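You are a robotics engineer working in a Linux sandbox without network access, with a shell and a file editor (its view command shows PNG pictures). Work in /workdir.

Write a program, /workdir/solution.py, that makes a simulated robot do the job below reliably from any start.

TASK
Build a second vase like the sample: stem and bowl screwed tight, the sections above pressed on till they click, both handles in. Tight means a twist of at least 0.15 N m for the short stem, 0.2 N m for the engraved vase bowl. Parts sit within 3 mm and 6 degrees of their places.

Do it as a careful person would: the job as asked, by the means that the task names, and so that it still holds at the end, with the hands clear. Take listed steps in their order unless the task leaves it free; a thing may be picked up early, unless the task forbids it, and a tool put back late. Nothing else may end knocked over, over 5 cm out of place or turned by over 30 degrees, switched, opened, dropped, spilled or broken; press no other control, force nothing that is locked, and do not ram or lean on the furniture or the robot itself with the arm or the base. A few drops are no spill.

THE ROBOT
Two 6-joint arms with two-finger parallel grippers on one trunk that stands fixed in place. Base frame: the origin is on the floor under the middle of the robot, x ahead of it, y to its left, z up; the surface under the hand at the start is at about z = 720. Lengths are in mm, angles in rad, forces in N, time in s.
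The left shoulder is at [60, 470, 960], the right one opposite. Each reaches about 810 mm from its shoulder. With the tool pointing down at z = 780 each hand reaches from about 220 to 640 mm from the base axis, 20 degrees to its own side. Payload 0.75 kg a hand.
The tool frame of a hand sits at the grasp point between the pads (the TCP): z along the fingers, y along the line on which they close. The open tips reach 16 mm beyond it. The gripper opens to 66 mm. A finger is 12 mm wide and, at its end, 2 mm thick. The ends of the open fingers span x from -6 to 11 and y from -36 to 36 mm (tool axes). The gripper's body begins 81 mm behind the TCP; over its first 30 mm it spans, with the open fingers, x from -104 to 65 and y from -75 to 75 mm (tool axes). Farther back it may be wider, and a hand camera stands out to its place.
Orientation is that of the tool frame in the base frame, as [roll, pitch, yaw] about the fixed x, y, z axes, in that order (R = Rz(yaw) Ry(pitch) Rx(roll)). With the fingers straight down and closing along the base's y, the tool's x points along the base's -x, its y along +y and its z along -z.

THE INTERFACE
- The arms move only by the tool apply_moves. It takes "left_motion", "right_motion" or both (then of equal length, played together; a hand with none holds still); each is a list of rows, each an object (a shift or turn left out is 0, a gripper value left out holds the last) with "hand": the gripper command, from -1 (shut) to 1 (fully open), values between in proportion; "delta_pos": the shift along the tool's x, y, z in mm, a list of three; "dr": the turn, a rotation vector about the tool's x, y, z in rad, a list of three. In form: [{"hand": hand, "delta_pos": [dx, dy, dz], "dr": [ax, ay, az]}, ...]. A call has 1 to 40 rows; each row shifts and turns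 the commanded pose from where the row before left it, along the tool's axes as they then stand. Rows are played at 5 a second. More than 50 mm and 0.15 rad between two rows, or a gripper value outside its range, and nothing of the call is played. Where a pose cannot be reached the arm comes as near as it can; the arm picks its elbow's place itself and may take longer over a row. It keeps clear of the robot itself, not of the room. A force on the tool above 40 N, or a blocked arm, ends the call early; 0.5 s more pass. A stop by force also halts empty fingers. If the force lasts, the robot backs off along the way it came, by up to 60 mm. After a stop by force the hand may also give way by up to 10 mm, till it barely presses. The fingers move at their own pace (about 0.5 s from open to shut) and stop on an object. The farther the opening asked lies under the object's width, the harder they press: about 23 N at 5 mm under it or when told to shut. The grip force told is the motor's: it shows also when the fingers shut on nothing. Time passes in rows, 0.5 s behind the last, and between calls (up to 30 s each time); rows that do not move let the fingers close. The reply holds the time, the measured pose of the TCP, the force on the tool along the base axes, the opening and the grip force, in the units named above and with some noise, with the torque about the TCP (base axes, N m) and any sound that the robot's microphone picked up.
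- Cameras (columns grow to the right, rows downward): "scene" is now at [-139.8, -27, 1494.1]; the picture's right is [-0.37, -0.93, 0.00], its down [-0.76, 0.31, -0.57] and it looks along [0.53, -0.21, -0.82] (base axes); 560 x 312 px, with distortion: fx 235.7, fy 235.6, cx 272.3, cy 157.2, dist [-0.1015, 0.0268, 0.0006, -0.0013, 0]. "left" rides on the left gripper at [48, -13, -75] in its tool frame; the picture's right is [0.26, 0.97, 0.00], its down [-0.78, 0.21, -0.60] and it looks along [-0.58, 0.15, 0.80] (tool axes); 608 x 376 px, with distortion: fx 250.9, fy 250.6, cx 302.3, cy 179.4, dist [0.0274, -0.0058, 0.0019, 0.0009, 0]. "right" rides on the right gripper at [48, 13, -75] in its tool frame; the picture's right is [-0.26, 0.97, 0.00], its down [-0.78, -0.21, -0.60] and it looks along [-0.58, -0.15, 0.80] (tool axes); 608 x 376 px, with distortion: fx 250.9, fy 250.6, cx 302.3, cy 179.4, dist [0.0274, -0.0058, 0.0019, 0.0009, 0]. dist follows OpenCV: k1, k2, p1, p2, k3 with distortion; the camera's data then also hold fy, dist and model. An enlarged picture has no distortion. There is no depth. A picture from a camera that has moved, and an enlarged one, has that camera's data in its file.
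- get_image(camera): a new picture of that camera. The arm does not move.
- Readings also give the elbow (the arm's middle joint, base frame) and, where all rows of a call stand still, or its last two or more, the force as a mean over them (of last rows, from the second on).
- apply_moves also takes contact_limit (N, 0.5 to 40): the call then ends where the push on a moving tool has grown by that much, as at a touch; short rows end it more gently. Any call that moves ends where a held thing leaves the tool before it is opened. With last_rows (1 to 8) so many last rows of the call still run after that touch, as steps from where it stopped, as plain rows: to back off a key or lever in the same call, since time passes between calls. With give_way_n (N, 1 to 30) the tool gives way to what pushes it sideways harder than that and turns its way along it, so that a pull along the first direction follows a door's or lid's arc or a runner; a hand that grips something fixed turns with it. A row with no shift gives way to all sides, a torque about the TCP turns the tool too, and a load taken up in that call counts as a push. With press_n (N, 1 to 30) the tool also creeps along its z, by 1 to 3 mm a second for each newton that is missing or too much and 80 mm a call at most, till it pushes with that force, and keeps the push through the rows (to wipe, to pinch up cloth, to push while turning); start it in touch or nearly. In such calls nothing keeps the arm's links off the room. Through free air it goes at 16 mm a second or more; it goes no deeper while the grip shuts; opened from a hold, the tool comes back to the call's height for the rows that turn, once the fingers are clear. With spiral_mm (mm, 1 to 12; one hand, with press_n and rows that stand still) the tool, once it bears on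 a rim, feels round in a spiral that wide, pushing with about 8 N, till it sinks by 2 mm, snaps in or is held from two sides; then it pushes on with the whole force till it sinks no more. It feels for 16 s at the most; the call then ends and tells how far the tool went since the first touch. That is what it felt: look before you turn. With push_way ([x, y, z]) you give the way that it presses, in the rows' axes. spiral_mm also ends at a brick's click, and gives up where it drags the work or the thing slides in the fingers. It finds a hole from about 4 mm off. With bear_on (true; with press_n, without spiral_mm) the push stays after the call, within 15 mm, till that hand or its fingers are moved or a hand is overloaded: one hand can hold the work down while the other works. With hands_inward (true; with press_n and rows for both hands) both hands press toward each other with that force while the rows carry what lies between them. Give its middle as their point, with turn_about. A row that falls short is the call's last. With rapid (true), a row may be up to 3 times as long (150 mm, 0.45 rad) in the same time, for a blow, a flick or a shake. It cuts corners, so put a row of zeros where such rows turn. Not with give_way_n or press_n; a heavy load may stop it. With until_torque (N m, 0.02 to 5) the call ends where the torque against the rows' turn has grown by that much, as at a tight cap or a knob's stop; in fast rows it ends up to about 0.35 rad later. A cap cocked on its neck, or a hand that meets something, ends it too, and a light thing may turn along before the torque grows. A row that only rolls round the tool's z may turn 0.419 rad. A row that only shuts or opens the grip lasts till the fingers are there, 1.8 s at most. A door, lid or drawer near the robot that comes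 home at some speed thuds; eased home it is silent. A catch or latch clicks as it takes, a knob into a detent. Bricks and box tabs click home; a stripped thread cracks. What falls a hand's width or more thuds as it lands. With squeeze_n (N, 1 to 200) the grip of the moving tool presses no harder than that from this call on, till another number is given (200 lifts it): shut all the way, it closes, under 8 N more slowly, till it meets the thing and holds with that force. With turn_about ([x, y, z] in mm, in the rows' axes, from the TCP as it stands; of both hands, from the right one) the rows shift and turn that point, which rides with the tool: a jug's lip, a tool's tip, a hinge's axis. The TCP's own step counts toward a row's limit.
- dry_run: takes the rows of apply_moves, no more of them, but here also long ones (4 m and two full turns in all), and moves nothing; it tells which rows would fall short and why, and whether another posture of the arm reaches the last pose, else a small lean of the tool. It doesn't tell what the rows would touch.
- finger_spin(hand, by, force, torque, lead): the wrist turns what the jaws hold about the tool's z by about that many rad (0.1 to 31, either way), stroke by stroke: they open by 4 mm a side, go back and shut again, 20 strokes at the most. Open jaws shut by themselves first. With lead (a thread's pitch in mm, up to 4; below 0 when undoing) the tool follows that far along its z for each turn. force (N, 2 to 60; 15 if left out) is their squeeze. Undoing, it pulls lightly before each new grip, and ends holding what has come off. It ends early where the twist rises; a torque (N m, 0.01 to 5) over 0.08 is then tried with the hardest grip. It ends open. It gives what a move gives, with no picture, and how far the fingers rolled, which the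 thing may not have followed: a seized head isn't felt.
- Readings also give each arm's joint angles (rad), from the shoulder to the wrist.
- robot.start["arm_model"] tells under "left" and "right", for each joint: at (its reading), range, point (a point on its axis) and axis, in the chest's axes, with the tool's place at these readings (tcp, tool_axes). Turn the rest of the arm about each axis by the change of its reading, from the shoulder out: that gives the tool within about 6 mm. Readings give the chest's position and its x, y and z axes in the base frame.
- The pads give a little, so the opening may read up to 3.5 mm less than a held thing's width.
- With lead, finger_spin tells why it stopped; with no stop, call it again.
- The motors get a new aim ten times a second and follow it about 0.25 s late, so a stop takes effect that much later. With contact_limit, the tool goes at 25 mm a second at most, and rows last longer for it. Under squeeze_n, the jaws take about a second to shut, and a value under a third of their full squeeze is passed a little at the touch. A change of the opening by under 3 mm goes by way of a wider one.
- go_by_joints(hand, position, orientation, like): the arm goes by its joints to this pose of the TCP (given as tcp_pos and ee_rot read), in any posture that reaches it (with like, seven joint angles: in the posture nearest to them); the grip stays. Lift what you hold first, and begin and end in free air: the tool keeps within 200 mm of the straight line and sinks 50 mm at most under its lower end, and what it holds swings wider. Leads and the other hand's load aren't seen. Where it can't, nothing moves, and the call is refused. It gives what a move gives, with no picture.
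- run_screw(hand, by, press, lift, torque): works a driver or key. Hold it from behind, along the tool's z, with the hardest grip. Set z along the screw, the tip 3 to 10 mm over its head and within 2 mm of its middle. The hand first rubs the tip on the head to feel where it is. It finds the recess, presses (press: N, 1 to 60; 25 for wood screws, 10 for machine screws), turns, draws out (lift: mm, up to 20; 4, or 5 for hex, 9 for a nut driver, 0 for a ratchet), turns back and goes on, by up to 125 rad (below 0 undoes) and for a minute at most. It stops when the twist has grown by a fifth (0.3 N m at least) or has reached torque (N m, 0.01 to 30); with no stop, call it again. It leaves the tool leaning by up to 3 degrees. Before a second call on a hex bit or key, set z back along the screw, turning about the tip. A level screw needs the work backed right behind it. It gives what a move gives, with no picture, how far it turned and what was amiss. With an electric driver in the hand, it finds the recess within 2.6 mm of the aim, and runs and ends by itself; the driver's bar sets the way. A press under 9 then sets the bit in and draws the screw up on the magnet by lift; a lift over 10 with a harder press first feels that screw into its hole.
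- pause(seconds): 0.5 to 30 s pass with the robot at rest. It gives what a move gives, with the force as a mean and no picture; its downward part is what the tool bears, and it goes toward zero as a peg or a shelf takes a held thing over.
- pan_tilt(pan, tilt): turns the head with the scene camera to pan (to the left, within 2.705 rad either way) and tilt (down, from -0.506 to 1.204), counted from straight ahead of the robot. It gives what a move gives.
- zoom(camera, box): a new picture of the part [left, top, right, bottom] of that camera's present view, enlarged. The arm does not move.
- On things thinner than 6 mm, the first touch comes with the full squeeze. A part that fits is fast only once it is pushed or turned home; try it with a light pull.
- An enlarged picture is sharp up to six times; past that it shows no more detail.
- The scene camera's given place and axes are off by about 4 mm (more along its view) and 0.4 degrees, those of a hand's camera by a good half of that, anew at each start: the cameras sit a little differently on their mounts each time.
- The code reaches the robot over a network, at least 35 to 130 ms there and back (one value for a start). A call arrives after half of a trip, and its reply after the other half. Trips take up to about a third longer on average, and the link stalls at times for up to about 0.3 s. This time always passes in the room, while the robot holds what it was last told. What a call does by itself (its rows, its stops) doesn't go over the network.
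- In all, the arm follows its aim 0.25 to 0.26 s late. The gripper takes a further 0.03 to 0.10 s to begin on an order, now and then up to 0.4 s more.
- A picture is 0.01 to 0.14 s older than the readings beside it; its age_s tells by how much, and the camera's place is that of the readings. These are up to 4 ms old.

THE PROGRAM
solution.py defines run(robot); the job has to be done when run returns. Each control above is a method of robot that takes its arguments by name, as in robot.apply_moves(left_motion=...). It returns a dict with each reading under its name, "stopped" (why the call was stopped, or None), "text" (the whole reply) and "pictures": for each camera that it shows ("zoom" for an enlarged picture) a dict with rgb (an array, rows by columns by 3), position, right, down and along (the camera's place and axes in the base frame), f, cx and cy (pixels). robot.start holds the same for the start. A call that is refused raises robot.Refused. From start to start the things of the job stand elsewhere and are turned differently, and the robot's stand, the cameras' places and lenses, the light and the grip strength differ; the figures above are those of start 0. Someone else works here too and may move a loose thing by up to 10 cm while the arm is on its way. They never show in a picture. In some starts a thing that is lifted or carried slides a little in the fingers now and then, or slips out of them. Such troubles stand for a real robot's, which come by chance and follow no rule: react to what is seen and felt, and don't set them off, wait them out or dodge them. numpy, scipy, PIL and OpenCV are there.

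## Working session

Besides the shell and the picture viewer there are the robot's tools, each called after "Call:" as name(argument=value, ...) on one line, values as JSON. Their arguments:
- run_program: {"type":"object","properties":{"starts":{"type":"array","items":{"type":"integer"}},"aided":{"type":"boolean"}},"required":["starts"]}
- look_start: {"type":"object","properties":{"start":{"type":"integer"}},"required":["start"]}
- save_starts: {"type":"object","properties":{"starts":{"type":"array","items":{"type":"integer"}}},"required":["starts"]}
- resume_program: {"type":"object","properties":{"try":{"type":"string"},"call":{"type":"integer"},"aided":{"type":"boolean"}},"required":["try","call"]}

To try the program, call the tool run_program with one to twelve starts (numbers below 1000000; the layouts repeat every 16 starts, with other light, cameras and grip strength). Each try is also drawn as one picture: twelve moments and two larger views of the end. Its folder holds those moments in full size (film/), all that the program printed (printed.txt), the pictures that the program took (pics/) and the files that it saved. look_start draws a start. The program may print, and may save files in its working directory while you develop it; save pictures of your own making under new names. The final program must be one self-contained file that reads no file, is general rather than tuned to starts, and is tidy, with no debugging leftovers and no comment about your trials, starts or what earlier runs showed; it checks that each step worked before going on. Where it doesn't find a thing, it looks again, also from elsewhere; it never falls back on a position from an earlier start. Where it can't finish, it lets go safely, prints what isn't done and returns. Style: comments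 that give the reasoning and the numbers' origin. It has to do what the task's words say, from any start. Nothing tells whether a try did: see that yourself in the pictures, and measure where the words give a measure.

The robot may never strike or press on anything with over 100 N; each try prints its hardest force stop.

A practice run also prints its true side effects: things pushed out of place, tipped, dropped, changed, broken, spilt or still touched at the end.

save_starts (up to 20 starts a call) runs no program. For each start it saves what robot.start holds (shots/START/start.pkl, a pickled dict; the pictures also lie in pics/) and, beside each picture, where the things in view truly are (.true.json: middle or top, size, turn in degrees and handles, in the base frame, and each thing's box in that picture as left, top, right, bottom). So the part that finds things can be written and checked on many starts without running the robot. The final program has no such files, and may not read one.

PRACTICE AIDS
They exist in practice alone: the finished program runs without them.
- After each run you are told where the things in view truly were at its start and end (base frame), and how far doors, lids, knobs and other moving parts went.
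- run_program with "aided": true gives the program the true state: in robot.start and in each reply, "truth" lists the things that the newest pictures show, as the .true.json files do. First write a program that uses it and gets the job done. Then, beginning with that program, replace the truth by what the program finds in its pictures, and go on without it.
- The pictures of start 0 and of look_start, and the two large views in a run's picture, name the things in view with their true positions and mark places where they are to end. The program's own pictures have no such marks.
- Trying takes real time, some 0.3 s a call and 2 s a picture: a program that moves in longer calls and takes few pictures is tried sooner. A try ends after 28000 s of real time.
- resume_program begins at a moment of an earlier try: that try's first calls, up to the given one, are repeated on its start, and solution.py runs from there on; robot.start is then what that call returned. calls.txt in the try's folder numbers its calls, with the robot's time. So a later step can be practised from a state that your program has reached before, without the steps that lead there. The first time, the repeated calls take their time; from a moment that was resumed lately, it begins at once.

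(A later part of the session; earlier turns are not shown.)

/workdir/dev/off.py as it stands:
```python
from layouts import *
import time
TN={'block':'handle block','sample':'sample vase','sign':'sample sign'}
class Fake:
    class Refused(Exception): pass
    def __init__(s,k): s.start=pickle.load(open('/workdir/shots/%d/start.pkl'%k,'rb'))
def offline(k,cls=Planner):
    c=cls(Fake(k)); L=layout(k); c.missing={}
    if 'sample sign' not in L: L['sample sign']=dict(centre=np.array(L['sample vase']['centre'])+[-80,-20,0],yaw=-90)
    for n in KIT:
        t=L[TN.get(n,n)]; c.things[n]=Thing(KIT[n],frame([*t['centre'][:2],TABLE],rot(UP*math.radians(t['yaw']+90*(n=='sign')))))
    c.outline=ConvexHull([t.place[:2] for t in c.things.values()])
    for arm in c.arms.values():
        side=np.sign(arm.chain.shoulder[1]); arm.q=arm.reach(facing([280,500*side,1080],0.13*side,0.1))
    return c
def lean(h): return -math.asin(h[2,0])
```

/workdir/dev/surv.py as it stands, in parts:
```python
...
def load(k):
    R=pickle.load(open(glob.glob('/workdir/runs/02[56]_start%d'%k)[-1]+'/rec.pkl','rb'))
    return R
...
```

```bash
cd /workdir; ls runs | tail -30; for d in runs/029_start* runs/031_start*; do echo "== $d $(tail -2 $d/printed.txt | head -1 | cut -c1-100)"; grep -h "TROUBLE\|DROP" $d/log.txt | cut -c1-130 | head -14; done
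```

```text
029_start14
029_start2
029_start3
029_start4
029_start6
029_start7
029_start8
029_start9
030_start1
030_start10
030_start11
030_start2
030_start3
030_start4
030_start6
030_start7
030_start8
030_start9
031_start0
031_start1
031_start11
031_start12
031_start14
031_start15
031_start2
031_start3
031_start5
031_start6
031_start7
031_start8
== runs/029_start1 Not done: prepare the site; put on the bead; put on the stem; screw the stem tight; put on the bowl;
  52  162  TROUBLE there is no place for the foot put < put < move < prepare < logged
  61  180  TROUBLE there is no place for the foot put < put < move < prepare < logged
  67  180  TROUBLE there is no place for the foot put < put < move < prepare < logged
  73  180  TROUBLE there is no place for the foot put < put < move < prepare < logged
  79  180  TROUBLE there is no place for the foot put < put < move < prepare < logged
  85  180  TROUBLE there is no place for the foot put < put < move < prepare < logged
== runs/029_start10 The vase is built.
 426  812  TROUBLE the left arm stopped: stopped in row 14 (left hand): the held thing left the tool; the commanded pose is now th
 526  993  TROUBLE something is in the way of the left hand lower < lower < insert < add < logged
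 760 1415  TROUBLE the part does not come to rest over its place insert < add_handle < logged
== runs/029_start11 Not done: put on the collar; put on the neck; put on the knop; put on the mouth; put in the first ha
 471  892  TROUBLE the left arm stopped: stopped in row 26 (left hand): the held thing left the tool; the commanded pose is now th
== runs/029_start13 The vase is built.
== runs/029_start14 Not done: put on the bead; put on the stem; screw the stem tight; put on the bowl; screw the bowl ti
 116  348  TROUBLE the bead is not where it was take < take < move < set_aside < fetch < add
 147  442  TROUBLE the bead is not where it was take < take < move < set_aside < fetch < add
 355 1256  TROUBLE the bead is not where it was take < take < move < set_aside < fetch < add
== runs/029_start2 The vase is built.
 259  532  TROUBLE something is in the way of the right hand lower < lower < insert < add < logged
== runs/029_start3 The vase is built.
== runs/029_start4 Not done: put on the neck; put on the knop; put on the mouth; put in the first handle; put in the se
  47  146  TROUBLE something is in the way of the right hand lower < lower < take < take < move < prepare
 543  941  TROUBLE something is in the way of the left hand lower < lower < insert < add < logged
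 562  989  TROUBLE the pictures do not show the vase and its part where they should be observe < observe < insert < add < logged
 581 1038  TROUBLE the pictures do not show the vase and its part where they should be observe < observe < insert < add < logged
 600 1087  TROUBLE the pictures do not show the vase and its part where they should be observe < observe < insert < add < logged
 616 1124  TROUBLE the neck is not where it was take < take < fetch < add < logged
== runs/029_start6 Not done: put on the stem; screw the stem tight; put on the bowl; screw the bowl tight; put on the b
 172  349  TROUBLE the left arm stopped: stopped in row 11 (left hand): the held thing left the tool; the commanded pose is now th
 250  606  TROUBLE the stem is not where it was take < take < fetch < add < logged
== runs/029_start7 Not done: put in the second handle; put the block back; check the vase
 603 1027  TROUBLE the pictures do not show the vase and its part where they should be observe < observe < insert < add_handle < l
 718 1234  TROUBLE the part does not come to rest over its place insert < add_handle < logged
 912 1682  TROUBLE the hand gets at no handle fetch_handle < add_handle < logged
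 935 1761  TROUBLE the hand gets at no handle fetch_handle < add_handle < logged
1007 2013  TROUBLE the hand gets at no handle fetch_handle < add_handle < logged
1014 2021  TROUBLE the hand gets at no handle fetch_handle < add_handle < logged
1020 2021  TROUBLE the hand gets at no handle fetch_handle < add_handle < logged
== runs/029_start8 The vase is built.
 489  861  TROUBLE something is in the way of the left hand lower < lower < insert < add < logged
== runs/029_start9 The vase is built.
 483  879  TROUBLE the left arm stopped: stopped in row 9 (left hand): the held thing left the tool; the commanded pose is now the
== runs/031_start0 The vase is built.
  66  191  TROUBLE the left arm stopped: stopped in row 17 (left hand): the held thing left the tool; the commanded pose is now th
 155  355  DROP stem [465. -74. 758.] [ 0.59 -0.58  0.56]
 157  359  TROUBLE dropped on purpose _dropping < add < logged
 429  892  DROP band [391. -29. 765.] [-0.8  -0.07  0.6 ]
 431  896  TROUBLE dropped on purpose _dropping < add < logged
 642 1312  DROP knop [435.  15. 752.] [-0.12 -0.85  0.51]
 644 1316  TROUBLE dropped on purpose _dropping < add < logged
 860 1780  TROUBLE something is in the way of the right hand lower < lower < insert < _dropping < add_handle < logged
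== runs/031_start1 Not done: put in the second handle; put the block back; check the vase
 164  390  TROUBLE the left arm stopped: stopped in row 20 (left hand): the held thing left the tool; the commanded pose is now th
 218  517  TROUBLE something is in the way of the right hand lower < lower < insert < _dropping < add < logged
 233  534  TROUBLE something is in the way of the right hand lower < lower < insert < _dropping < add < logged
 709 1384  TROUBLE the block comes up with the handle draw_handle < fetch_handle < add_handle < logged
 791 1560  TROUBLE the block comes up with the handle draw_handle < fetch_handle < add_handle < logged
 815 1605  TROUBLE the block comes up with the handle draw_handle < fetch_handle < add_handle < logged
 836 1640  TROUBLE the block comes up with the handle draw_handle < fetch_handle < add_handle < logged
 857 1675  TROUBLE the block comes up with the handle draw_handle < fetch_handle < add_handle < logged
 879 1709  TROUBLE the block comes up with the handle draw_handle < fetch_handle < add_handle < logged
 901 1743  TROUBLE the block comes up with the handle draw_handle < fetch_handle < add_handle < logged
 918 1770  TROUBLE the right hand lost its load play < send < follow < glide < rise < draw_handle
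 935 1798  TROUBLE the fingers stopped at 0 mm instead of 7 close_on < close_on < draw_handle < fetch_handle < add_handle < logged
 952 1826  TROUBLE the fingers stopped at 0 mm instead of 7 close_on < close_on < draw_handle < fetch_handle < add_handle < logged
== runs/031_start11 The vase is built.
 647 1269  TROUBLE something is in the way of the right hand lower < lower < insert < _dropping < add_handle < logged
 675 1314  TROUBLE something is in the way of the right hand lower < lower < insert < _dropping < add_handle < logged
 693 1342  TROUBLE something is in the way of the right hand lower < lower < insert < _dropping < add_handle < logged
 719 1382  TROUBLE something is in the way of the right hand lower < lower < insert < _dropping < add_handle < logged
 800 1534  TROUBLE the left arm stopped: stopped in row 20 (left hand): the held thing left the tool; the commanded pose is now th
== runs/031_start12 Not done: put on the knop; put on the mouth; put in the first handle; put in the second handle; put 
 427  786  DROP neck [329. 209. 756.] [0.58 0.53 0.62]
 429  790  TROUBLE dropped on purpose _dropping < add < logged
 514  999  DROP knop [343. 224. 755.] [0.37 0.72 0.59]
 516 1003  TROUBLE dropped on purpose _dropping < add < logged
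 601 1178  TROUBLE the part does not come to rest over its place insert < _dropping < add < logged
 630 1219  TROUBLE something is in the way of the right hand lower < lower < insert < _dropping < add < logged
 650 1242  TROUBLE something is in the way of the right hand lower < lower < insert < _dropping < add < logged
 665 1259  TROUBLE something is in the way of the right hand lower < lower < insert < _dropping < add < logged
 679 1277  TROUBLE something is in the way of the right hand lower < lower < insert < _dropping < add < logged
 698 1302  TROUBLE something is in the way of the right hand lower < lower < insert < _dropping < add < logged
== runs/031_start14 The vase is built.
== runs/031_start15 Not done: put in the first handle; put in the second handle; put the block back; check the vase
 386  826  NO DROP band
 447  941  TROUBLE the collar is not where it was seize < seize < take < fetch < add < logged
 491 1042  DROP collar [428. 158. 750.] [0.48 0.61 0.62]
 493 1046  TROUBLE dropped on purpose _dropping < add < logged
 649 1333  DROP handle [ 363. -106.  791.] [-0.71  0.37  0.6 ]
 651 1337  TROUBLE dropped on purpose _dropping < add_handle < logged
== runs/031_start2 The vase is built.
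 642 1187  TROUBLE something is in the way of the right hand lower < lower < insert < _dropping < add_handle < logged
 695 1292  TROUBLE the left arm stopped: stopped in row 23 (left hand): the held thing left the tool; the commanded pose is now th
 788 1473  TROUBLE something is in the way of the right hand lower < lower < insert < _dropping < add_handle < logged
 816 1515  TROUBLE something is in the way of the right hand lower < lower < insert < _dropping < add_handle < logged
== runs/031_start3 Not done: put on the bowl; screw the bowl tight; put on the band; put on the shoulder; put on the co
 230  474  TROUBLE the bowl is not where it was seize < seize < take < fetch < add < logged
== runs/031_start5 Not done: put on the shoulder; put on the collar; put on the neck; put on the knop; put on the mouth
 164  369  TROUBLE something is in the way of the left hand lower < lower < insert < _dropping < add < logged
 415  786  DROP shoulder [292. 193. 776.] [0.67 0.48 0.57]
 417  791  TROUBLE dropped on purpose _dropping < add < logged
== runs/031_start6 Not done: put in the second handle; put the block back; check the vase
 125  313  TROUBLE the stem is not where it was seize < seize < take < fetch < add < logged
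 689 1378  TROUBLE the block comes up with the handle draw_handle < fetch_handle < add_handle < logged
 711 1422  TROUBLE the block comes up with the handle draw_handle < fetch_handle < add_handle < logged
 732 1459  TROUBLE the block comes up with the handle draw_handle < fetch_handle < add_handle < logged
 810 1596  TROUBLE the part does not come to rest over its place insert < _dropping < add_handle < logged
 859 1664  TROUBLE the part does not come to rest over its place insert < _dropping < add_handle < logged
 860 1667  TROUBLE the right arm cannot reach its place reach < glide < rise < travel < go < come_over
 861 1668  TROUBLE the right arm cannot reach its place reach < glide < rise < travel < go < come_over
 861 1668  TROUBLE the right arm cannot reach its place reach < glide < rise < travel < go < come_over
 861 1668  TROUBLE the right arm cannot reach its place reach < glide < rise < travel < go < come_over
== runs/031_start7 The vase is built.
 232  487  TROUBLE the bowl is not where it was seize < seize < take < fetch < add < logged
 282  599  TROUBLE the left arm cannot reach its place reach < glide < back_off < release < attach < add
== runs/031_start8 The vase is built.
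 136  319  NO DROP stem
 427  824  DROP shoulder [387. 228. 775.] [0.68 0.51 0.53]
 429  828  TROUBLE dropped on purpose _dropping < add < logged
 515 1031  TROUBLE the collar is not where it was seize < seize < take < fetch < add < logged
 664 1293  TROUBLE something is in the way of the left hand lower < lower < insert < _dropping < add < logged
 704 1365  DROP handle [395.  12. 793.] [-0.75  0.36  0.56]
 706 1370  TROUBLE dropped on purpose _dropping < add_handle < logged
 750 1492  TROUBLE the fingers stopped at 0 mm instead of 7 close_on < close_on < hand_over < hand_over < retrieve < add_handle
 764 1539  TROUBLE the fingers stopped at 0 mm instead of 7 close_on < close_on < hand_over < hand_over < retrieve < add_handle
 779 1575  TROUBLE the fingers stopped at 0 mm instead of 7 close_on < close_on < hand_over < hand_over < retrieve < add_handle
 866 1743  TROUBLE the part does not come to rest over its place insert < _dropping < add_handle < logged
```

```bash
cd /workdir; awk '$1>=733 && $1<=861' runs/031_start6/log.txt | cut -c1-200 | head -90
```

```text
 739 1466    confirm sample True match 0.50 moved [-0.1  0.1  0.1] err [-6.7 -4.5]
 739 1466    confirm block True match 0.67 moved [-2.2 -0.9 -1.3] err [-6.3 -3.6]
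 739 1466    confirm sign True match 1.04 moved [ 0. -0. -0.] err [-8.1 -3.5]
 739 1466    confirm foot True match 0.63 moved [-0.  0.  0.] err [-5.1 -2.6]
 739 1466   take handle right lean 0.42 cost 1.6
 741 1476    confirm block True match 0.75 moved [1.9 1.6 0.8] err [-4.4 -2. ]
 744 1480       settle 3 calls [ 0.27  0.04 -1.03] [ 0.2 -0.3 -0.3] elbow 2.37
 747 1484       lower 17.0 [-0.24  0.2   0.43] F [-0.1  0.8  1.6]
 748 1485       close gap 7.0 of 7.3 hold [30.64 -0.55 82.47]
 750 1488       block match 0.81 z -0
 750 1488       block match 0.04 z 13
 750 1488       skim 123 load height 31 max 176 end 176
 754 1512    watch left True moved far 239 slope 0.29
 755 1512       regard 0.78 [-2.62  0.67  5.01] [ 0.4 -6.2  0.3]
 758 1515     observe first vase 854:0.88 top 69:0.36 fing 0.31 part 229:0.87 slid [ 0.1 -0.  -0.9] vase [-1.2 -1.1 -0.3] cam [-0.9 -0.7 -1.1] rel [ 1.52 -2.59] z 168.6 tilt 0.5
 772 1542       settle 14 calls [ 0.34  0.97 -0.9 ] [ 0.2 -0.  -0.2] elbow 0.89
 774 1542     observe  vase 866:0.89 top 68:0.43 fing 0.35 part 237:0.90 slid [-0.  -0.   0.1] vase [ 0.2  0.4 -0.1] cam [-0.3 -0.6 -1. ] rel [-0.52 -1.3 ] z 159.0 tilt 0.2
 782 1557       settle 8 calls [-0.25 -0.12 -1.04] [ 0.1  0.2 -0.1] elbow 0.89
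 784 1557     observe  vase 850:0.90 top 68:0.43 fing 0.31 part 236:0.89 slid [-0.1  0.   0. ] vase [0.2 0.7 0.3] cam [-0.5 -0.8 -1. ] rel [ 0.09 -0.52] z 158.9 tilt 0.3
 786 1563       settle 2 calls [-0.36  0.05 -1.38] [ 0.1 -0.1 -0.1] elbow 0.86
 788 1563     observe  vase 850:0.89 top 67:0.43 fing 0.30 part 236:0.86 slid [-0.  -0.  -0.1] vase [0.  0.9 0.2] cam [-0.8 -0.7 -0.9] rel [ 0.34 -1.03] z 159.5 tilt 0.2
 798 1581       settle 10 calls [-0.02  0.15 -1.31] [ 0.  -0.2  0.1] elbow 0.84
 800 1581     observe  vase 853:0.90 top 67:0.45 fing 0.33 part 237:0.91 slid [-0.  -0.   0.1] vase [0.5 0.8 0.3] cam [-0.4 -0.5 -0.9] rel [-0.46 -0.95] z 159.1 tilt 0.0
 808 1596       settle 8 calls [ 0.12 -0.2  -1.4 ] [ 0.1 -0.2 -0.1] elbow 0.82
 810 1596     observe  vase 855:0.89 top 70:0.49 fing 0.35 part 233:0.88 slid [-0.1  0.   0.1] vase [-0.   1.1  0.2] cam [-0.7 -0.6 -0.9] rel [-0.12 -0.81] z 159.4 tilt 0.3
 810 1596  TROUBLE the part does not come to rest over its place insert < _dropping < add_handle < logged
 810 1596  RECOVER
 811 1598       skim none
 813 1606    watch left True stays far 238 slope 0.27
 814 1606       regard 0.96 [-0.65 -0.18  0.85] [ 0.2 -0.8  0.5]
 817 1608     observe first vase 857:0.89 top 69:0.49 fing 0.31 part 223:0.87 slid [ 0.7  0.1 -0.8] vase [-0.6  0.3  0. ] cam [-0.9 -0.6 -1.1] rel [-0.22 -2.88] z 169.4 tilt 0.7
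 826 1621       settle 9 calls [-0.14  0.22 -1.59] [ 0.1 -0.2 -0.1] elbow 0.78
 828 1621     observe  vase 873:0.90 top 63:0.48 fing 0.32 part 234:0.88 slid [-0.1  0.   0. ] vase [0.8 0.7 0.4] cam [-0.8 -0.3 -0.9] rel [-0.72 -0.92] z 159.3 tilt 0.1
 830 1626       settle 2 calls [0.03 0.1  0.34] [ 0.1 -0.2 -0.1] elbow 0.77
 832 1626     observe  vase 852:0.90 top 65:0.52 fing 0.33 part 235:0.90 slid [ 0.  0. -0.] vase [0.5 0.8 0.3] cam [-0.7 -0.3 -1. ] rel [-0.56 -0.93] z 157.6 tilt 0.1
 844 1646       settle 12 calls [-0.05 -0.24 -2.31] [ 0.1 -0.1 -0.1] elbow 0.73
 846 1646     observe  vase 857:0.91 top 55:0.55 fing 0.34 part 233:0.90 slid [-0.2 -0.   0. ] vase [0.3 1.  0.1] cam [-1.  -0.4 -1. ] rel [-0.24 -0.75] z 160.3 tilt 0.1
 851 1656       settle 5 calls [-0.29  0.19 -1.94] [ 0.1 -0.4  0. ] elbow 0.70
 853 1656     observe  vase 861:0.90 top 52:0.50 fing 0.37 part 235:0.91 slid [0.1 0.  0.2] vase [1.1 0.7 0.6] cam [-0.4 -0.4 -0.5] rel [-0.89 -0.95] z 159.3 tilt 0.3
 857 1664       settle 4 calls [-0.28 -0.   -0.63] [ 0.1 -0.1  0.1] elbow 0.70
 859 1664     observe  vase 831:0.92 top 53:0.57 fing 0.35 part 236:0.89 slid [-0.2  0.  -0.2] vase [ 0.1  0.7 -0.2] cam [-0.4 -0.4 -1. ] rel [ 0.2 -0.7] z 159.3 tilt 0.3
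 859 1664  TROUBLE the part does not come to rest over its place insert < _dropping < add_handle < logged
 859 1664  RECOVER
 860 1667       skim none
 860 1667  TROUBLE the right arm cannot reach its place reach < glide < rise < travel < go < come_over
 860 1667  RECOVER
 861 1668       skim none
 861 1668  TROUBLE the right arm cannot reach its place reach < glide < rise < travel < go < come_over
 861 1668  RECOVER
 861 1668       skim none
 861 1668  TROUBLE the right arm cannot reach its place reach < glide < rise < travel < go < come_over
 861 1668  RECOVER
 861 1668       skim none
 861 1668  TROUBLE the right arm cannot reach its place reach < glide < rise < travel < go < come_over
 861 1668       skim none
```

```bash
cd /workdir; cat dev/replay.py dev/pic.py dev/truth.py; cat dev/dry.py | head -80
```

```text
# replay.py RUN FIRST [LAST] [own]: replays steps offline against the recorded replies; overlays go to /tmp/ov
import sys,glob,pickle,os,shutil
os.environ['OMP_NUM_THREADS']=os.environ['OPENBLAS_NUM_THREADS']='1'
folder=glob.glob('/workdir/runs/%s'%(sys.argv[1].rstrip('/') if 'start' in sys.argv[1] else sys.argv[1]+'*'))[0]
src=open(folder+'/solution.py').read() if 'own' in sys.argv else ''.join(open(f).read() for f in sorted(glob.glob('/workdir/src/[a-z]_*.py'))+['/workdir/dev/wrap.py'])
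open('/tmp/_replay%s.py' % os.environ.get('OV','')[-1:] + '','w').write(src); exec(compile(src,'/tmp/_replay%s.py' % os.environ.get('OV','')[-1:] + '','exec'))
D=pickle.load(open(folder+'/replay.pkl','rb'))
if 'replies' not in D:
    D['replies']=[]
    with open(folder+'/replay.stream','rb') as f:
        while f.peek(1): D['replies'].append(pickle.load(f))
class Diverged(BaseException): pass
class Fake:
    class Refused(Exception): pass
    def __init__(s,n): s.start=D['start']; s.queue=[r for r in D['replies'] if r[0]>n]
    def __getattr__(s,name):
        def f(**kw):
            if not s.queue or s.queue[0][1]!=name: raise Diverged(name,s.queue[0][:2] if s.queue else None)
            _,_,r=s.queue.pop(0)
            if isinstance(r,str): raise s.Refused(r)
            return {**r,'pictures':{k:{**p,'rgb':cv2.imdecode(p['rgb'],1)} for k,p in r['pictures'].items()}}
        return f
def go():
    global STATE,LAST,OUT
    first=int(sys.argv[2]); n,STATE=D['states'][first]; LAST=int(sys.argv[3]) if len(sys.argv)>3 and sys.argv[3].isdigit() else first+1
    OUT=os.environ.get('OV','/tmp/ov'); shutil.rmtree(OUT,ignore_errors=True); os.makedirs(OUT)
    try: run(Fake(n))
    except Diverged as e: print('diverged',e)
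if __name__=='__main__': go()
# helpers to rebuild recorded views: exec this after setting sys.argv=['x',RUN,STEP]
exec(open('/workdir/dev/replay.py').read().replace("if __name__=='__main__': go()",""))
n,state=D['states'][int(sys.argv[2])]; job=CUR[0]=thaw(Fake(n),state); OUT=os.environ.get('OV','/tmp/ov'); shutil.rmtree(OUT,ignore_errors=True); os.makedirs(OUT)
R={r[0]:r for r in D['replies']}
def view(k):
    r=R[k][2]; name,p=list(r['pictures'].items())[0]; p={**p,'rgb':cv2.imdecode(p['rgb'],1)}
    last=[x for x in D['replies'] if x[0]<=k and not isinstance(x[2],str) and 'left_tcp_pos' in x[2]][-1][2]
    cam='scene' if p['position'][2]>1400 else min(job.arms,key=lambda h:norm(np.array(last[h+'_tcp_pos'])-p['position']))
    v=View(p,None,job.greys[cam]); v.index=k
    if cam=='scene': v.pose=job.head_error@v.pose
    else:
        arm=job.arms[cam]; arm.take(last); v.pose=arm.tool@arm.mount; v.fingers=[Body(fingers(arm.gap),inverse(arm.mount))]
    return v
def tell(m,th): return '%.2f %s tilt %d head %d'%(m,th.middle.round().tolist(),round(math.degrees(math.acos(min(th.pose[2,2],1)))),round(math.degrees(heading(th.pose[:3,2]))))
# truth.py RUN FROM TO [words]: the true states in the replies
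import pickle,sys,glob
f=glob.glob('/workdir/runs/%s/replay.stream'%sys.argv[1])[0]; words=sys.argv[4:]
with open(f,'rb') as g:
    while g.peek(1):
        n,name,r=pickle.load(g)
        if isinstance(r,str) or not int(sys.argv[2])<=n<=int(sys.argv[3]): continue
        T=[t for t in r.get('truth') or [] if not words or any(w in t['name'] for w in words)]
        if T: print(n,name,' '.join('%s %s y%.0f t%s;'%(t['name'].split()[-1],[int(x) for x in t['centre']],t['yaw'],t['tilt']) for t in T))
# dry.py K...: runs the whole job on a layout with an ideal robot and ideal eyes
import os
os.environ['OMP_NUM_THREADS']=os.environ['OPENBLAS_NUM_THREADS']='1'
from off import *
import traceback
import layouts
G=Job.seize.__globals__
G['pin_down']=lambda view,thing,others: 1.0*(thing.place[2]<TABLE+5)
G['track']=lambda *a: (1.0,np.eye(4))
class IArm(Arm):
    def play(s,poses,opening=None,**o):
        c=s.cell; c.rows+=len(poses); c.calls+=1
        for T in poses:
            s.command=T; q=s.chain.solve(T[None],[s.aim])[0]
            if np.isnan(q).any() or (q<s.chain.range[:,0]).any() or (q>s.chain.range[:,1]).any(): raise Trouble('short')
            s.aim=q
        s.q=s.aim.copy()
        if opening is not None: s.gap=opening
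        if s.held is not None: s.held.pose=s.tool@s.hold
    def note_friction(s,*a): pass
    def skim(s,goal,posts):
        path=Arm.skim(s,goal,posts)
        if path is None: s.cell.line.append('(noskim)')
        else:
            z=(s.tool_at(path)@s.hold)[:,2,3]-TABLE
            if z.max()>max(z[0],z[-1])+5: s.cell.line.append('(^%.0f/%.0f)'%(z.max(),z[-1]))
        return path
    def close_on(s,thing,width,squeeze=0): s.gap=s.width=width; s.held=thing; s.carry(thing.pose)
    def press(s,force,rows=2): s.cell.heard='snap'; s.torque=vec(0,0,0.08+0.3*(force>15))
    def touch_down(s): s.shift(-UP*3)
class IJob(Job):
    def survey(s):
        s.rows=s.calls=0; s.line=[]
        for a in s.arms.values(): a.__class__=IArm; a.friction=np.zeros((6,2)); a.aim=a.q.copy(); a.command=a.chain.pose(a.q)
    def look(s,*a): return None
    def confirm(s,*a): return True
    def regard(s,arm): pass
    def review(s):
        for a in s.arms.values(): s.park(a)
    def inspect(s): s.review()
    def observe(s,arm,joint,first=False):
        return arm.held.pose if arm.held is not None else max(s.vase.bodies(),key=lambda b:b.pose[2,3]).pose
    def lug_error(s): return 0.0
    def seize(s,name,g,*a):
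        s.line.append('%s:%s%.2f/%.1f'%(name,g.arm.hand[0],lean(g.tool),g.cost) if g.cost>0.9 or g.arm is s.right or name=='foot' else name[:3]); Job.seize(s,name,g,*a)
    def put(s,name,goals): Job.put(s,name,goals); s.line.append('>%s'%s.things[name].place[:2].round().astype(int))
    def watch(s,arm,P,busy):
        q=arm.q; ok=Job.watch(s,arm,P,busy); eye=apply(arm.tool,arm.mount[:3,3])
        if norm(q-arm.q)>0.02 and (norm(eye-P)>310 or unit(eye-P)[2]>0.35): s.line.append('(w%.0f,%.2f)'%(norm(eye-P),unit(eye-P)[2]))
        return ok
    def turn_vase(s,a): s.line.append('turn%.1f'%a); Job.turn_vase(s,a)
def dry(k,jitter=None):
    c=offline(k,IJob); t=time.time()
    if jitter: jitter(c)
    for what,step,*args in c.steps():
        def logged(*a):
            try: return step(*a)
            except Trouble as e: c.line.append('!![%s: %s %s]'%(what,e,'<'.join(f.name for f in traceback.extract_tb(e.__traceback__)[::-1][:3]))); raise
        try:
            with contextlib.redirect_stdout(None): c.persist(logged,*args)
        except Trouble: c.line.append('FAILED'); break
    print(k,' '.join(c.line),'| %.0fs cpu, %d calls %d rows'%(time.time()-t,c.calls,c.rows),flush=True); return c
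if __name__=='__main__':
    for k in map(int,sys.argv[1:]): dry(k)
```

```bash
cd /workdir; for d in runs/029_start* runs/031_start*; do echo "== $d"; awk '/STEP 13/{f=1} f' $d/log.txt | grep -h "take handle\|regard\|TROUBLE\|settle.*elbow" | awk '/take handle/{print; n=0; s=0} /regard/{if(n++<2)print} /settle/{if(s++==1)print}' | cut -c1-110; done 2>/dev/null | head -150
```

```text
== runs/029_start1
== runs/029_start10
 623 1172   take handle right lean 0.52 cost 0.7
 638 1220       regard 0.85 [-1.26 -0.4   0.84] [ 0.5 -2.8  0.5]
 706 1327   take handle right lean 0.52 cost 0.8
 723 1378       regard 0.96 [-1.41  0.03 -0.17] [ 0.7 -2.6 -0.4]
 776 1468       regard 0.76 [1.03 0.82 3.39] [-0.2 -0.2  1.3]
== runs/029_start11
== runs/029_start13
 685 1160   take handle right lean 0.52 cost 0.8
 701 1209       regard 0.89 [-2.13 -0.52  2.3 ] [ 1.6 -4.5  0.2]
 762 1311       regard 0.81 [-0.35  0.89 -0.45] [-1.1 -0.1 -0.3]
 770 1323   take handle right lean 0.52 cost 0.8
 785 1370       regard 0.84 [-1.9  -0.03  1.26] [ 1.1 -2.8  0. ]
 831 1427       regard 0.97 [-0.07 -0.77 -0.64] [-0.2 -0.1 -0. ]
== runs/029_start14
== runs/029_start2
 581 1050   take handle right lean 0.52 cost 0.5
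 598 1092       regard 0.94 [-1.87 -0.4   0.46] [ 0.  -3.9  0.2]
 634 1159   take handle right lean 0.52 cost 0.5
 653 1204       regard 0.92 [-0.97  0.01  0.65] [-0.3 -2.7  0.3]
== runs/029_start3
 535  949   take handle right lean 0.52 cost 0.4
 551  992       regard 0.86 [-0.13  0.16 -0.41] [ 1.  -0.  -1.9]
 608 1081   take handle right lean 0.42 cost 0.5
 624 1123       regard 0.91 [-0.65 -0.33  0.21] [ 0.5 -2.2 -0.2]
== runs/029_start4
== runs/029_start6
== runs/029_start7
 574  972   take handle right lean 0.52 cost 0.6
 589 1012       regard 0.78 [-1.3   0.41  2.23] [ 1.  -2.7  1. ]
 638 1158       regard 0.78 [ 2.53 -3.66  1.87] [ 3.3 -0.6  2.5]
== runs/029_start8
 604 1040   take handle right lean 0.52 cost 0.6
 618 1085       regard 0.92 [-1.58 -0.46  0.44] [ 0.1 -2.5 -0.2]
 661 1162   take handle right lean 0.52 cost 0.7
 682 1212       regard 0.90 [-1.91 -0.37 -0.03] [-0.1 -4.4 -0.1]
== runs/029_start9
 619 1096   take handle right lean 0.52 cost 0.7
 636 1142       regard 0.88 [-2.19 -0.18  1.8 ] [ 0.8 -2.8  0.1]
 692 1233   take handle right lean 0.52 cost 0.7
 706 1273       regard 0.90 [-1.74 -0.13  0.36] [ 0.3 -2.7  0.2]
== runs/031_start0
 737 1522   take handle right lean 0.65 cost 1.2
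 754 1574       regard 0.97 [-1.51  0.09  1.61] [ 0.8 -3.8 -1.1]
 762 1588       settle 5 calls [-0.15 -0.17 -2.31] [-0.4  0.4 -0.1] elbow 1.08
 817 1696       regard 0.99 [ 0.49 -0.15 -0.79] [ 0.1  0.1 -0.2]
 823 1705   take handle right lean 0.52 cost 0.9
 844 1758       regard 0.95 [3.13 0.39 4.44] [ 0.1 -2.7  0.4]
 854 1775       settle 7 calls [-0.18 -0.25 -2.23] [ 0.2 -0.2 -0.1] elbow 0.79
 864 1789       regard 0.93 [ 0.48 -0.26  1.14] [ 0.3 -1.4  0.2]
== runs/031_start1
 691 1349   take handle right lean 0.52 cost 0.8
 717 1397   take handle right lean 0.52 cost 0.7
 732 1440       regard 0.96 [-0.81  0.03  0.32] [ 0.1 -2.9  0. ]
 740 1454       settle 5 calls [ 0.22  0.08 -0.82] [ 0.1 -0.   0. ] elbow 0.88
 775 1526   take handle right lean 0.52 cost 0.8
 800 1576   take handle right lean 0.52 cost 0.8
 822 1611   take handle right lean 0.52 cost 0.9
 843 1646   take handle right lean 0.52 cost 1.2
 864 1681   take handle right lean 0.52 cost 1.8
 886 1715   take handle right lean 0.52 cost 1.6
 908 1750   take handle right lean 0.65 cost 2.7
 927 1780   take handle right lean 0.80 cost 2.5
 944 1808   take handle right lean 0.80 cost 2.2
== runs/031_start11
 586 1152   take handle right lean 0.42 cost 3.4
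 602 1200       regard 0.79 [-0.72  0.61  0.41] [-0.1 -1.7 -0.2]
 621 1232       settle 16 calls [-0.59  1.   -1.33] [-0.  -0.1 -0.1] elbow 0.80
 651 1278       regard 0.88 [-0.24  0.11 -1.27] [ 0.  -0.9 -0.3]
 850 1643   take handle right lean 0.52 cost 0.5
 871 1696       regard 0.81 [ 0.81  0.65 -1.28] [-1.   2.  -1.6]
 887 1723       settle 13 calls [-0.24 -0.21 -0.79] [ 0.1 -0.1  0. ] elbow 0.84
 916 1770       regard 1.00 [-0.06 -0.56 -1.14] [0.2 0.1 0.1]
== runs/031_start12
== runs/031_start14
 604 1128   take handle right lean 0.52 cost 0.7
 620 1178       regard 0.87 [-1.54 -0.96  1.79] [ 1.3 -4.   1.3]
 630 1191       settle 7 calls [ 0.34  0.04 -0.41] [ 0.4  0.  -0.3] elbow 1.25
 693 1308   take handle right lean 0.42 cost 1.5
 710 1359       regard 0.89 [-1.32 -0.84  0.52] [ 0.2 -2.8  0.6]
 716 1369       settle 3 calls [-0.07  0.27 -2.41] [ 0.2 -0.1 -0.1] elbow 1.05
== runs/031_start15
 637 1296   take handle right lean 0.52 cost 0.8
== runs/031_start2
 599 1104   take handle right lean 0.52 cost 0.5
 614 1149       regard 0.95 [-0.9   0.23  0.52] [-0.3 -1.  -1.1]
 636 1180       settle 19 calls [-0.08 -0.29 -1.78] [-0.1 -0.  -0.1] elbow 1.24
 646 1198       regard 0.90 [ 0.92 -0.51 -0.32] [ 0.7 -1.6  0.4]
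 748 1392   take handle right lean 0.52 cost 0.6
 764 1441       regard 0.93 [-0.56  0.56 -0.66] [ 0.4 -1.5 -1. ]
 770 1450       settle 3 calls [ 0.19  0.26 -0.35] [ 0.1  0.1 -0.1] elbow 1.09
 792 1480       regard 0.91 [ 1.5   0.66 -1.2 ] [-0.2 -0.8  0.2]
== runs/031_start3
== runs/031_start5
== runs/031_start6
 586 1167   take handle right lean 0.52 cost 0.8
 602 1219       regard 0.82 [-0.36 -0.91  0.7 ] [ 0.6 -1.3 -0.6]
 608 1228       settle 3 calls [-0.09 -0.33 -1.85] [-0.1 -0.1 -0. ] elbow 1.27
 674 1346   take handle right lean 0.52 cost 0.8
 697 1393   take handle right lean 0.52 cost 0.9
 718 1429   take handle right lean 0.52 cost 1.0
 739 1466   take handle right lean 0.42 cost 1.6
 755 1512       regard 0.78 [-2.62  0.67  5.01] [ 0.4 -6.2  0.3]
 772 1542       settle 14 calls [ 0.34  0.97 -0.9 ] [ 0.2 -0.  -0.2] elbow 0.89
 814 1606       regard 0.96 [-0.65 -0.18  0.85] [ 0.2 -0.8  0.5]
== runs/031_start7
 591 1111   take handle right lean 0.52 cost 0.6
 606 1154       regard 0.96 [ 2.12 -0.46  3.57] [ 0.9 -3.  -1.4]
 612 1162       settle 3 calls [-0.02 -0.11 -1.68] [ 0.3 -0.1 -0.1] elbow 1.20
 649 1234   take handle right lean 0.42 cost 1.0
 666 1283       regard 0.92 [-0.98 -0.42  0.41] [ 1.2 -2.2 -0.9]
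 691 1320       settle 22 calls [0.94 0.56 1.02] [-0.   0.1 -0.5] elbow 0.96
== runs/031_start8
 689 1323   take handle right lean 0.52 cost 0.6
 718 1410   take handle left lean 1.35 cost 5.4
 739 1461       regard 0.98 [ 0.93  6.71 -1.28] [-2.7  0.6  3.8]
 742 1475       regard 0.99 [ 0.76 -0.94 -3.25] [-1.   4.5 -1.6]
 820 1675       settle 13 calls [-0.93 -0.82 -3.62] [-0.3  0.2  0.1] elbow 1.05
 940 1879   take handle right lean 0.52 cost 0.8
 955 1927       regard 0.89 [-2.05 -0.49  1.7 ] [ 0.7 -5.2 -0.2]
 963 1940       settle 5 calls [ 0.02  0.01 -0.31] [-0.1 -0.1  0. ] elbow 1.15
```

```bash
cd /workdir; python3 dev/truth.py 031_start14 0 720 handle | awk '$1<8 || $1>590' | cut -c1-220 | head -70; python3 - <<'E'
import json,glob
f=sorted(glob.glob('/workdir/shots/1/**/*.true.json',recursive=True))[:3]
for x in f:
    d=json.load(open(x))
    for t in (d if isinstance(d,list) else d.get('things',[])):
        if 'handle' in t['name']: print(t)
E
```

```text
1 go_by_joints handle [364, -135, 773] y-83 t1; handle [309, -142, 773] y-83 t1; block [336, -131, 732] y7 t0;
2 go_by_joints handle [364, -135, 773] y-83 t1; handle [309, -142, 773] y-83 t1; block [336, -131, 732] y7 t0;
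3 pan_tilt handle [364, -135, 773] y-83 t1; handle [309, -142, 773] y-83 t1; block [336, -131, 732] y7 t0;
4 get_image handle [364, -135, 773] y-83 t1; handle [309, -142, 773] y-83 t1; block [336, -131, 732] y7 t0;
5 apply_moves handle [364, -135, 773] y-83 t1; handle [309, -142, 773] y-83 t1; block [336, -131, 732] y7 t0;
6 apply_moves handle [364, -135, 773] y-83 t1; handle [309, -142, 773] y-83 t1;
7 apply_moves handle [364, -135, 773] y-83 t1; handle [309, -142, 773] y-83 t1;
591 zoom handle [364, -135, 773] y-83 t1; handle [309, -142, 773] y-83 t1; block [336, -131, 732] y7 t0;
592 zoom handle [364, -135, 773] y-83 t1; handle [309, -142, 773] y-83 t1; block [336, -131, 732] y7 t0;
593 apply_moves handle [364, -135, 773] y-83 t1; handle [309, -142, 773] y-83 t1; block [336, -131, 732] y7 t0;
594 apply_moves handle [364, -135, 773] y-83 t1; handle [309, -142, 773] y-83 t1; block [336, -131, 732] y7 t0;
595 apply_moves handle [364, -135, 773] y-83 t1; handle [309, -142, 773] y-83 t1; block [336, -131, 732] y7 t0;
596 apply_moves handle [364, -135, 773] y-83 t1; handle [309, -142, 773] y-83 t1; block [336, -131, 732] y7 t0;
597 apply_moves handle [364, -135, 773] y-83 t1; handle [309, -142, 773] y-83 t1; block [336, -131, 732] y7 t0;
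598 apply_moves handle [364, -135, 773] y-83 t1; handle [309, -142, 773] y-83 t1; block [336, -131, 732] y7 t0;
599 apply_moves handle [364, -135, 773] y-83 t1; handle [309, -142, 773] y-83 t1; block [336, -131, 732] y7 t0;
600 zoom handle [364, -135, 773] y-83 t1; handle [309, -142, 773] y-83 t1; block [336, -131, 732] y7 t0;
601 zoom handle [364, -135, 773] y-83 t1; handle [309, -142, 773] y-83 t1; block [336, -131, 732] y7 t0;
602 apply_moves handle [364, -135, 773] y-83 t1; handle [309, -142, 773] y-83 t1; block [336, -131, 732] y7 t0;
603 apply_moves handle [364, -135, 773] y-83 t1; handle [309, -142, 773] y-83 t1; block [336, -131, 732] y7 t0;
604 apply_moves handle [364, -135, 773] y-83 t1; handle [309, -142, 773] y-83 t1; block [336, -131, 732] y7 t0;
605 apply_moves handle [364, -135, 773] y-83 t1; handle [309, -142, 773] y-83 t1; block [336, -131, 732] y7 t0;
606 zoom handle [364, -135, 773] y-83 t1; handle [309, -142, 773] y-83 t1; block [336, -131, 732] y7 t0;
607 apply_moves handle [364, -135, 773] y-83 t1; handle [309, -142, 773] y-83 t1; block [336, -131, 732] y7 t0;
608 apply_moves handle [364, -135, 773] y-83 t1; handle [309, -142, 773] y-83 t1; block [336, -131, 732] y7 t0;
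609 apply_moves handle [364, -135, 773] y-83 t1; handle [309, -142, 773] y-83 t1; block [336, -131, 732] y7 t0;
610 apply_moves handle [364, -135, 773] y-83 t1; handle [309, -142, 773] y-83 t1; block [336, -131, 732] y7 t0;
611 apply_moves handle [364, -135, 773] y-83 t1; handle [309, -142, 773] y-83 t1; block [336, -131, 732] y7 t0;
612 apply_moves handle [364, -135, 773] y-83 t1; handle [308, -142, 773] y-83 t1; block [336, -131, 732] y7 t0;
613 apply_moves handle [364, -135, 773] y-82 t1; handle [307, -142, 792] y-83 t1; block [335, -132, 732] y8 t0;
614 zoom handle [364, -135, 773] y-82 t1; handle [307, -142, 792] y-83 t1; block [335, -132, 732] y8 t0;
615 apply_moves handle [364, -135, 773] y-82 t1; handle [308, -141, 794] y-83 t1; block [335, -132, 732] y8 t0;
616 apply_moves handle [364, -135, 773] y-82 t1; handle [269, 9, 921] y-109 t2; block [335, -132, 732] y8 t0;
617 apply_moves handle [364, -135, 773] y-82 t1; handle [267, 18, 936] y-111 t1; block [335, -132, 732] y8 t0;
618 apply_moves handle [364, -135, 773] y-82 t1; handle [267, 20, 937] y-111 t1; block [335, -132, 732] y8 t0;
619 apply_moves handle [364, -135, 773] y-82 t1; handle [267, 20, 937] y-111 t1; block [335, -132, 732] y8 t0;
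620 zoom handle [364, -135, 773] y-82 t1; handle [267, 20, 937] y-111 t1; block [335, -132, 732] y8 t0;
621 apply_moves handle [364, -135, 773] y-82 t1; handle [283, 63, 930] y-109 t4; block [335, -132, 732] y8 t0;
622 zoom handle [364, -135, 773] y-82 t1; handle [283, 63, 930] y-109 t4; block [335, -132, 732] y8 t0;
623 zoom handle [364, -135, 773] y-82 t1; handle [283, 63, 930] y-109 t4; block [335, -132, 732] y8 t0;
624 apply_moves handle [364, -135, 773] y-82 t1; handle [284, 63, 924] y-112 t1; block [335, -132, 732] y8 t0;
625 apply_moves handle [364, -135, 773] y-82 t1; handle [283, 64, 923] y-112 t1; block [335, -132, 732] y8 t0;
626 apply_moves handle [364, -135, 773] y-82 t1; handle [282, 65, 921] y-112 t1; block [335, -132, 732] y8 t0;
627 apply_moves handle [364, -135, 773] y-82 t1; handle [281, 65, 920] y-112 t1; block [335, -132, 732] y8 t0;
628 apply_moves handle [364, -135, 773] y-82 t1; handle [281, 65, 920] y-112 t1; block [335, -132, 732] y8 t0;
629 apply_moves handle [364, -135, 773] y-82 t1; handle [281, 65, 920] y-112 t1; block [335, -132, 732] y8 t0;
630 apply_moves handle [364, -135, 773] y-82 t1; handle [281, 65, 919] y-111 t1; block [335, -132, 732] y8 t0;
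631 zoom handle [364, -135, 773] y-82 t1; handle [281, 65, 919] y-111 t1; block [335, -132, 732] y8 t0;
632 zoom handle [364, -135, 773] y-82 t1; handle [281, 65, 919] y-111 t1; block [335, -132, 732] y8 t0;
633 apply_moves handle [364, -135, 773] y-82 t1; handle [281, 65, 919] y-111 t1; block [335, -132, 732] y8 t0;
634 apply_moves handle [364, -135, 773] y-82 t1; handle [282, 64, 919] y-111 t1; block [335, -132, 732] y8 t0;
635 apply_moves handle [364, -135, 773] y-82 t1; handle [284, 63, 928] y-112 t0; block [335, -132, 732] y8 t0;
636 apply_moves handle [364, -135, 773] y-82 t1; handle [282, 64, 924] y-112 t0; block [335, -132, 732] y8 t0;
637 apply_moves handle [364, -135, 773] y-82 t1; handle [282, 64, 921] y-112 t0; block [335, -132, 732] y8 t0;
638 apply_moves handle [364, -135, 773] y-82 t1; handle [282, 64, 919] y-112 t0; block [335, -132, 732] y8 t0;
639 apply_moves handle [364, -135, 773] y-82 t1; handle [283, 63, 932] y-112 t0; block [335, -132, 732] y8 t0;
640 apply_moves handle [364, -135, 773] y-82 t1; handle [283, 64, 926] y-112 t0; block [335, -132, 732] y8 t0;
641 apply_moves handle [364, -135, 773] y-82 t1; handle [283, 63, 921] y-112 t0; block [335, -132, 732] y8 t0;
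642 apply_moves handle [364, -135, 773] y-82 t1; handle [282, 64, 919] y-112 t0; block [335, -132, 732] y8 t0;
643 zoom handle [364, -135, 773] y-82 t1; handle [282, 64, 919] y-112 t0; block [335, -132, 732] y8 t0;
644 zoom handle [364, -135, 773] y-82 t1; handle [282, 64, 919] y-112 t0; block [335, -132, 732] y8 t0;
645 apply_moves handle [364, -135, 773] y-82 t1; handle [282, 64, 917] y-112 t0; block [335, -132, 732] y8 t0;
646 apply_moves handle [364, -135, 773] y-82 t1; handle [282, 64, 915] y-112 t0; block [335, -132, 732] y8 t0;
647 apply_moves handle [364, -135, 773] y-82 t1; handle [282, 64, 912] y-112 t0; block [335, -132, 732] y8 t0;
648 apply_moves handle [364, -135, 773] y-82 t1; handle [282, 64, 910] y-112 t0; block [335, -132, 732] y8 t0;
649 apply_moves handle [364, -135, 773] y-82 t1; handle [282, 64, 907] y-112 t0; block [335, -132, 732] y8 t0;
650 apply_moves handle [364, -135, 773] y-82 t1; handle [282, 64, 906] y-112 t0; block [335, -132, 732] y8 t0;
651 apply_moves handle [364, -135, 773] y-82 t1; handle [282, 64, 905] y-112 t0; block [335, -132, 732] y8 t0;
652 zoom handle [364, -135, 773] y-82 t1; handle [282, 64, 905] y-112 t0; block [335, -132, 732] y8 t0;
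653 zoom handle [364, -135, 773] y-82 t1; handle [282, 64, 905] y-112 t0; block [335, -132, 732] y8 t0;
{'name': 'scroll handle', 'centre': [436.0, -258.0, 773.0], 'size': [36.0, 10.0, 82.0], 'yaw': -94.0, 'tilt': 1, 'foot_top_z': [732.0, 814.0], 'box': [-19, 57, 25, 80]}
{'name': 'scroll handle', 'centre': [380.0, -254.0, 773.0], 'size': [36.0, 10.0, 82.0], 'yaw': -94.0, 'tilt': 1, 'foot_top_z': [732.0, 814.0], 'box': [-19, 4, 7, 18]}
{'name': 'handle block', 'centre': [409.0, -249.0, 732.0], 'size': [100.0, 50.0, 24.0], 'yaw': -4.0, 'tilt': 0, 'foot_top_z': [720.0, 744.0], 'box': [-19, -19, 62, 85]}
{'name': 'scroll handle', 'centre': [436.0, -258.0, 773.0], 'size': [36.0, 10.0, 82.0], 'yaw': -94.0, 'tilt': 1, 'foot_top_z': [732.0, 814.0], 'box': [276, 103, 299, 127]}
{'name': 'scroll handle', 'centre': [380.0, -254.0, 773.0], 'size': [36.0, 10.0, 82.0], 'yaw': -94.0, 'tilt': 1, 'foot_top_z': [732.0, 814.0], 'box': [263, 64, 290, 84]}
{'name': 'handle block', 'centre': [409.0, -249.0, 732.0], 'size': [100.0, 50.0, 24.0], 'yaw': -4.0, 'tilt': 0, 'foot_top_z': [720.0, 744.0], 'box': [264, 44, 314, 121]}
{'name': 'scroll handle', 'centre': [436.0, -258.0, 773.0], 'size': [36.0, 10.0, 82.0], 'yaw': -94.0, 'tilt': 1, 'foot_top_z': [732.0, 814.0], 'box': [304, 124, 312, 136]}
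{'name': 'scroll handle', 'centre': [380.0, -254.0, 773.0], 'size': [36.0, 10.0, 82.0], 'yaw': -94.0, 'tilt': 1, 'foot_top_z': [732.0, 814.0], 'box': [307, 134, 315, 146]}
{'name': 'handle block', 'centre': [409.0, -249.0, 732.0], 'size': [100.0, 50.0, 24.0], 'yaw': -4.0, 'tilt': 0, 'foot_top_z': [720.0, 744.0], 'box': [299, 132, 314, 154]}
```

```bash
cd /workdir; awk '$1>=604 && $1<=660' runs/031_start14/log.txt | cut -c1-200; python3 dev/truth.py 031_start6 740 775 handle | cut -c1-150 | awk 'NR%2==1'; python3 dev/truth.py 031_start14 750 790 handle | tail -1 | cut -c1-200
```

```text
 604 1128 STEP 13 put in the first handle real 2101
 604 1128   take handle right lean 0.52 cost 0.7
 606 1137    confirm block True match 0.76 moved [-0.3 -1.8  2.2] err [-5.5 -3.3]
 608 1141       settle 2 calls [-0.39 -0.11 -2.3 ] [ 0.4  0.1 -0.2] elbow 2.06
 611 1144       lower 18.3 [-0.38 -0.19  0.58] F [-0.2  0.9  1.6]
 612 1146       close gap 6.9 of 7.3 hold [36.65  0.15 80.2 ]
 614 1148       block match 0.76 z -2
 614 1148       block match 0.02 z 15
 615 1157       skim 81 load height 31 max 179 end 179
 619 1178    watch left True moved far 239 slope 0.28
 620 1178       regard 0.87 [-1.54 -0.96  1.79] [ 1.3 -4.   1.3]
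 623 1180     observe first vase 701:0.92 top 0:0.00 fing 0.51 part 243:0.90 slid [ 0.9  0.5 -1.8] vase [-2.8  1.3 -2.7] cam [-1.6  3.3 -3.2] rel [-0.42 -4.07] z 169.0 tilt 3.9
 630 1191       settle 7 calls [ 0.34  0.04 -0.41] [ 0.4  0.  -0.3] elbow 1.25
 632 1191     observe  vase 702:0.93 top 0:0.00 fing 0.41 part 249:0.94 slid [0.2 0.1 0. ] vase [ 0.3 -0.4  0.1] cam [-1.1  3.1 -3. ] rel [-0.78  0.22] z 158.4 tilt 0.4
 642 1208       settle 10 calls [-0.02  0.19  0.1 ] [-0.   0.1  0. ] elbow 1.27
 644 1208     observe  vase 688:0.93 top 0:0.00 fing 0.45 part 249:0.94 slid [-0.  -0.   0.1] vase [-0.1 -0.1 -0.3] cam [-1.3  2.9 -3.6] rel [ 0.12 -0.02] z 158.4 tilt 0.1
 651 1217       lower 14.1 [-0.46 -0.36  0.14] F [-0.1  0.6  1.8]
 653 1217     observe  vase 750:0.93 top 0:0.00 fing 0.41 part 157:0.92 slid [ 0.2 -0.1  0.1] vase [-0.1 -0.1  0.5] cam [-0.9  2.5 -3.2] rel [-0.03 -0.25] z 143.8 tilt 0.2
 656 1224 STEP 14 put in the second handle real 2218
740 apply_moves handle [293, 156, 905] y72 t2; handle [271, -236, 773] y-75 t1; block [296, -221, 732] y15 t0;
742 apply_moves handle [293, 156, 905] y72 t2; handle [271, -236, 773] y-75 t1; block [296, -221, 732] y15 t0;
744 apply_moves handle [293, 156, 905] y72 t2; handle [271, -236, 773] y-75 t1; block [296, -221, 732] y15 t0;
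746 apply_moves handle [293, 156, 905] y72 t2; handle [271, -236, 773] y-75 t1; block [296, -221, 732] y15 t0;
748 apply_moves handle [293, 156, 905] y72 t2; handle [270, -236, 773] y-75 t2; block [296, -221, 732] y15 t0;
750 zoom handle [293, 156, 905] y72 t2; handle [272, -235, 793] y-74 t2; block [299, -219, 732] y15 t0;
752 apply_moves handle [293, 156, 905] y72 t2; handle [257, 40, 929] y-107 t4; block [299, -219, 732] y15 t0;
754 apply_moves handle [293, 156, 905] y72 t2; handle [257, 42, 929] y-107 t4; block [299, -219, 732] y15 t0;
756 apply_moves handle [293, 156, 905] y72 t3; handle [272, 82, 930] y-107 t1; block [299, -219, 732] y15 t0;
758 zoom handle [293, 156, 905] y72 t3; handle [272, 82, 930] y-107 t1; block [299, -219, 732] y15 t0;
760 apply_moves handle [293, 157, 905] y72 t3; handle [272, 83, 922] y-108 t1; block [299, -219, 732] y15 t0;
762 apply_moves handle [293, 157, 905] y72 t3; handle [270, 84, 919] y-108 t1; block [299, -219, 732] y15 t0;
764 apply_moves handle [293, 157, 905] y72 t3; handle [272, 82, 926] y-108 t2; block [299, -219, 732] y15 t0;
766 apply_moves handle [293, 156, 905] y72 t2; handle [271, 81, 932] y-108 t1; block [299, -219, 732] y15 t0;
768 apply_moves handle [293, 157, 905] y72 t3; handle [272, 84, 926] y-108 t1; block [299, -219, 732] y15 t0;
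770 apply_moves handle [293, 156, 905] y72 t3; handle [272, 83, 930] y-108 t1; block [299, -219, 732] y15 t0;
772 apply_moves handle [293, 156, 905] y72 t3; handle [270, 83, 920] y-108 t1; block [299, -219, 732] y15 t0;
774 zoom handle [293, 156, 905] y72 t3; handle [270, 83, 920] y-108 t1; block [299, -219, 732] y15 t0;
```

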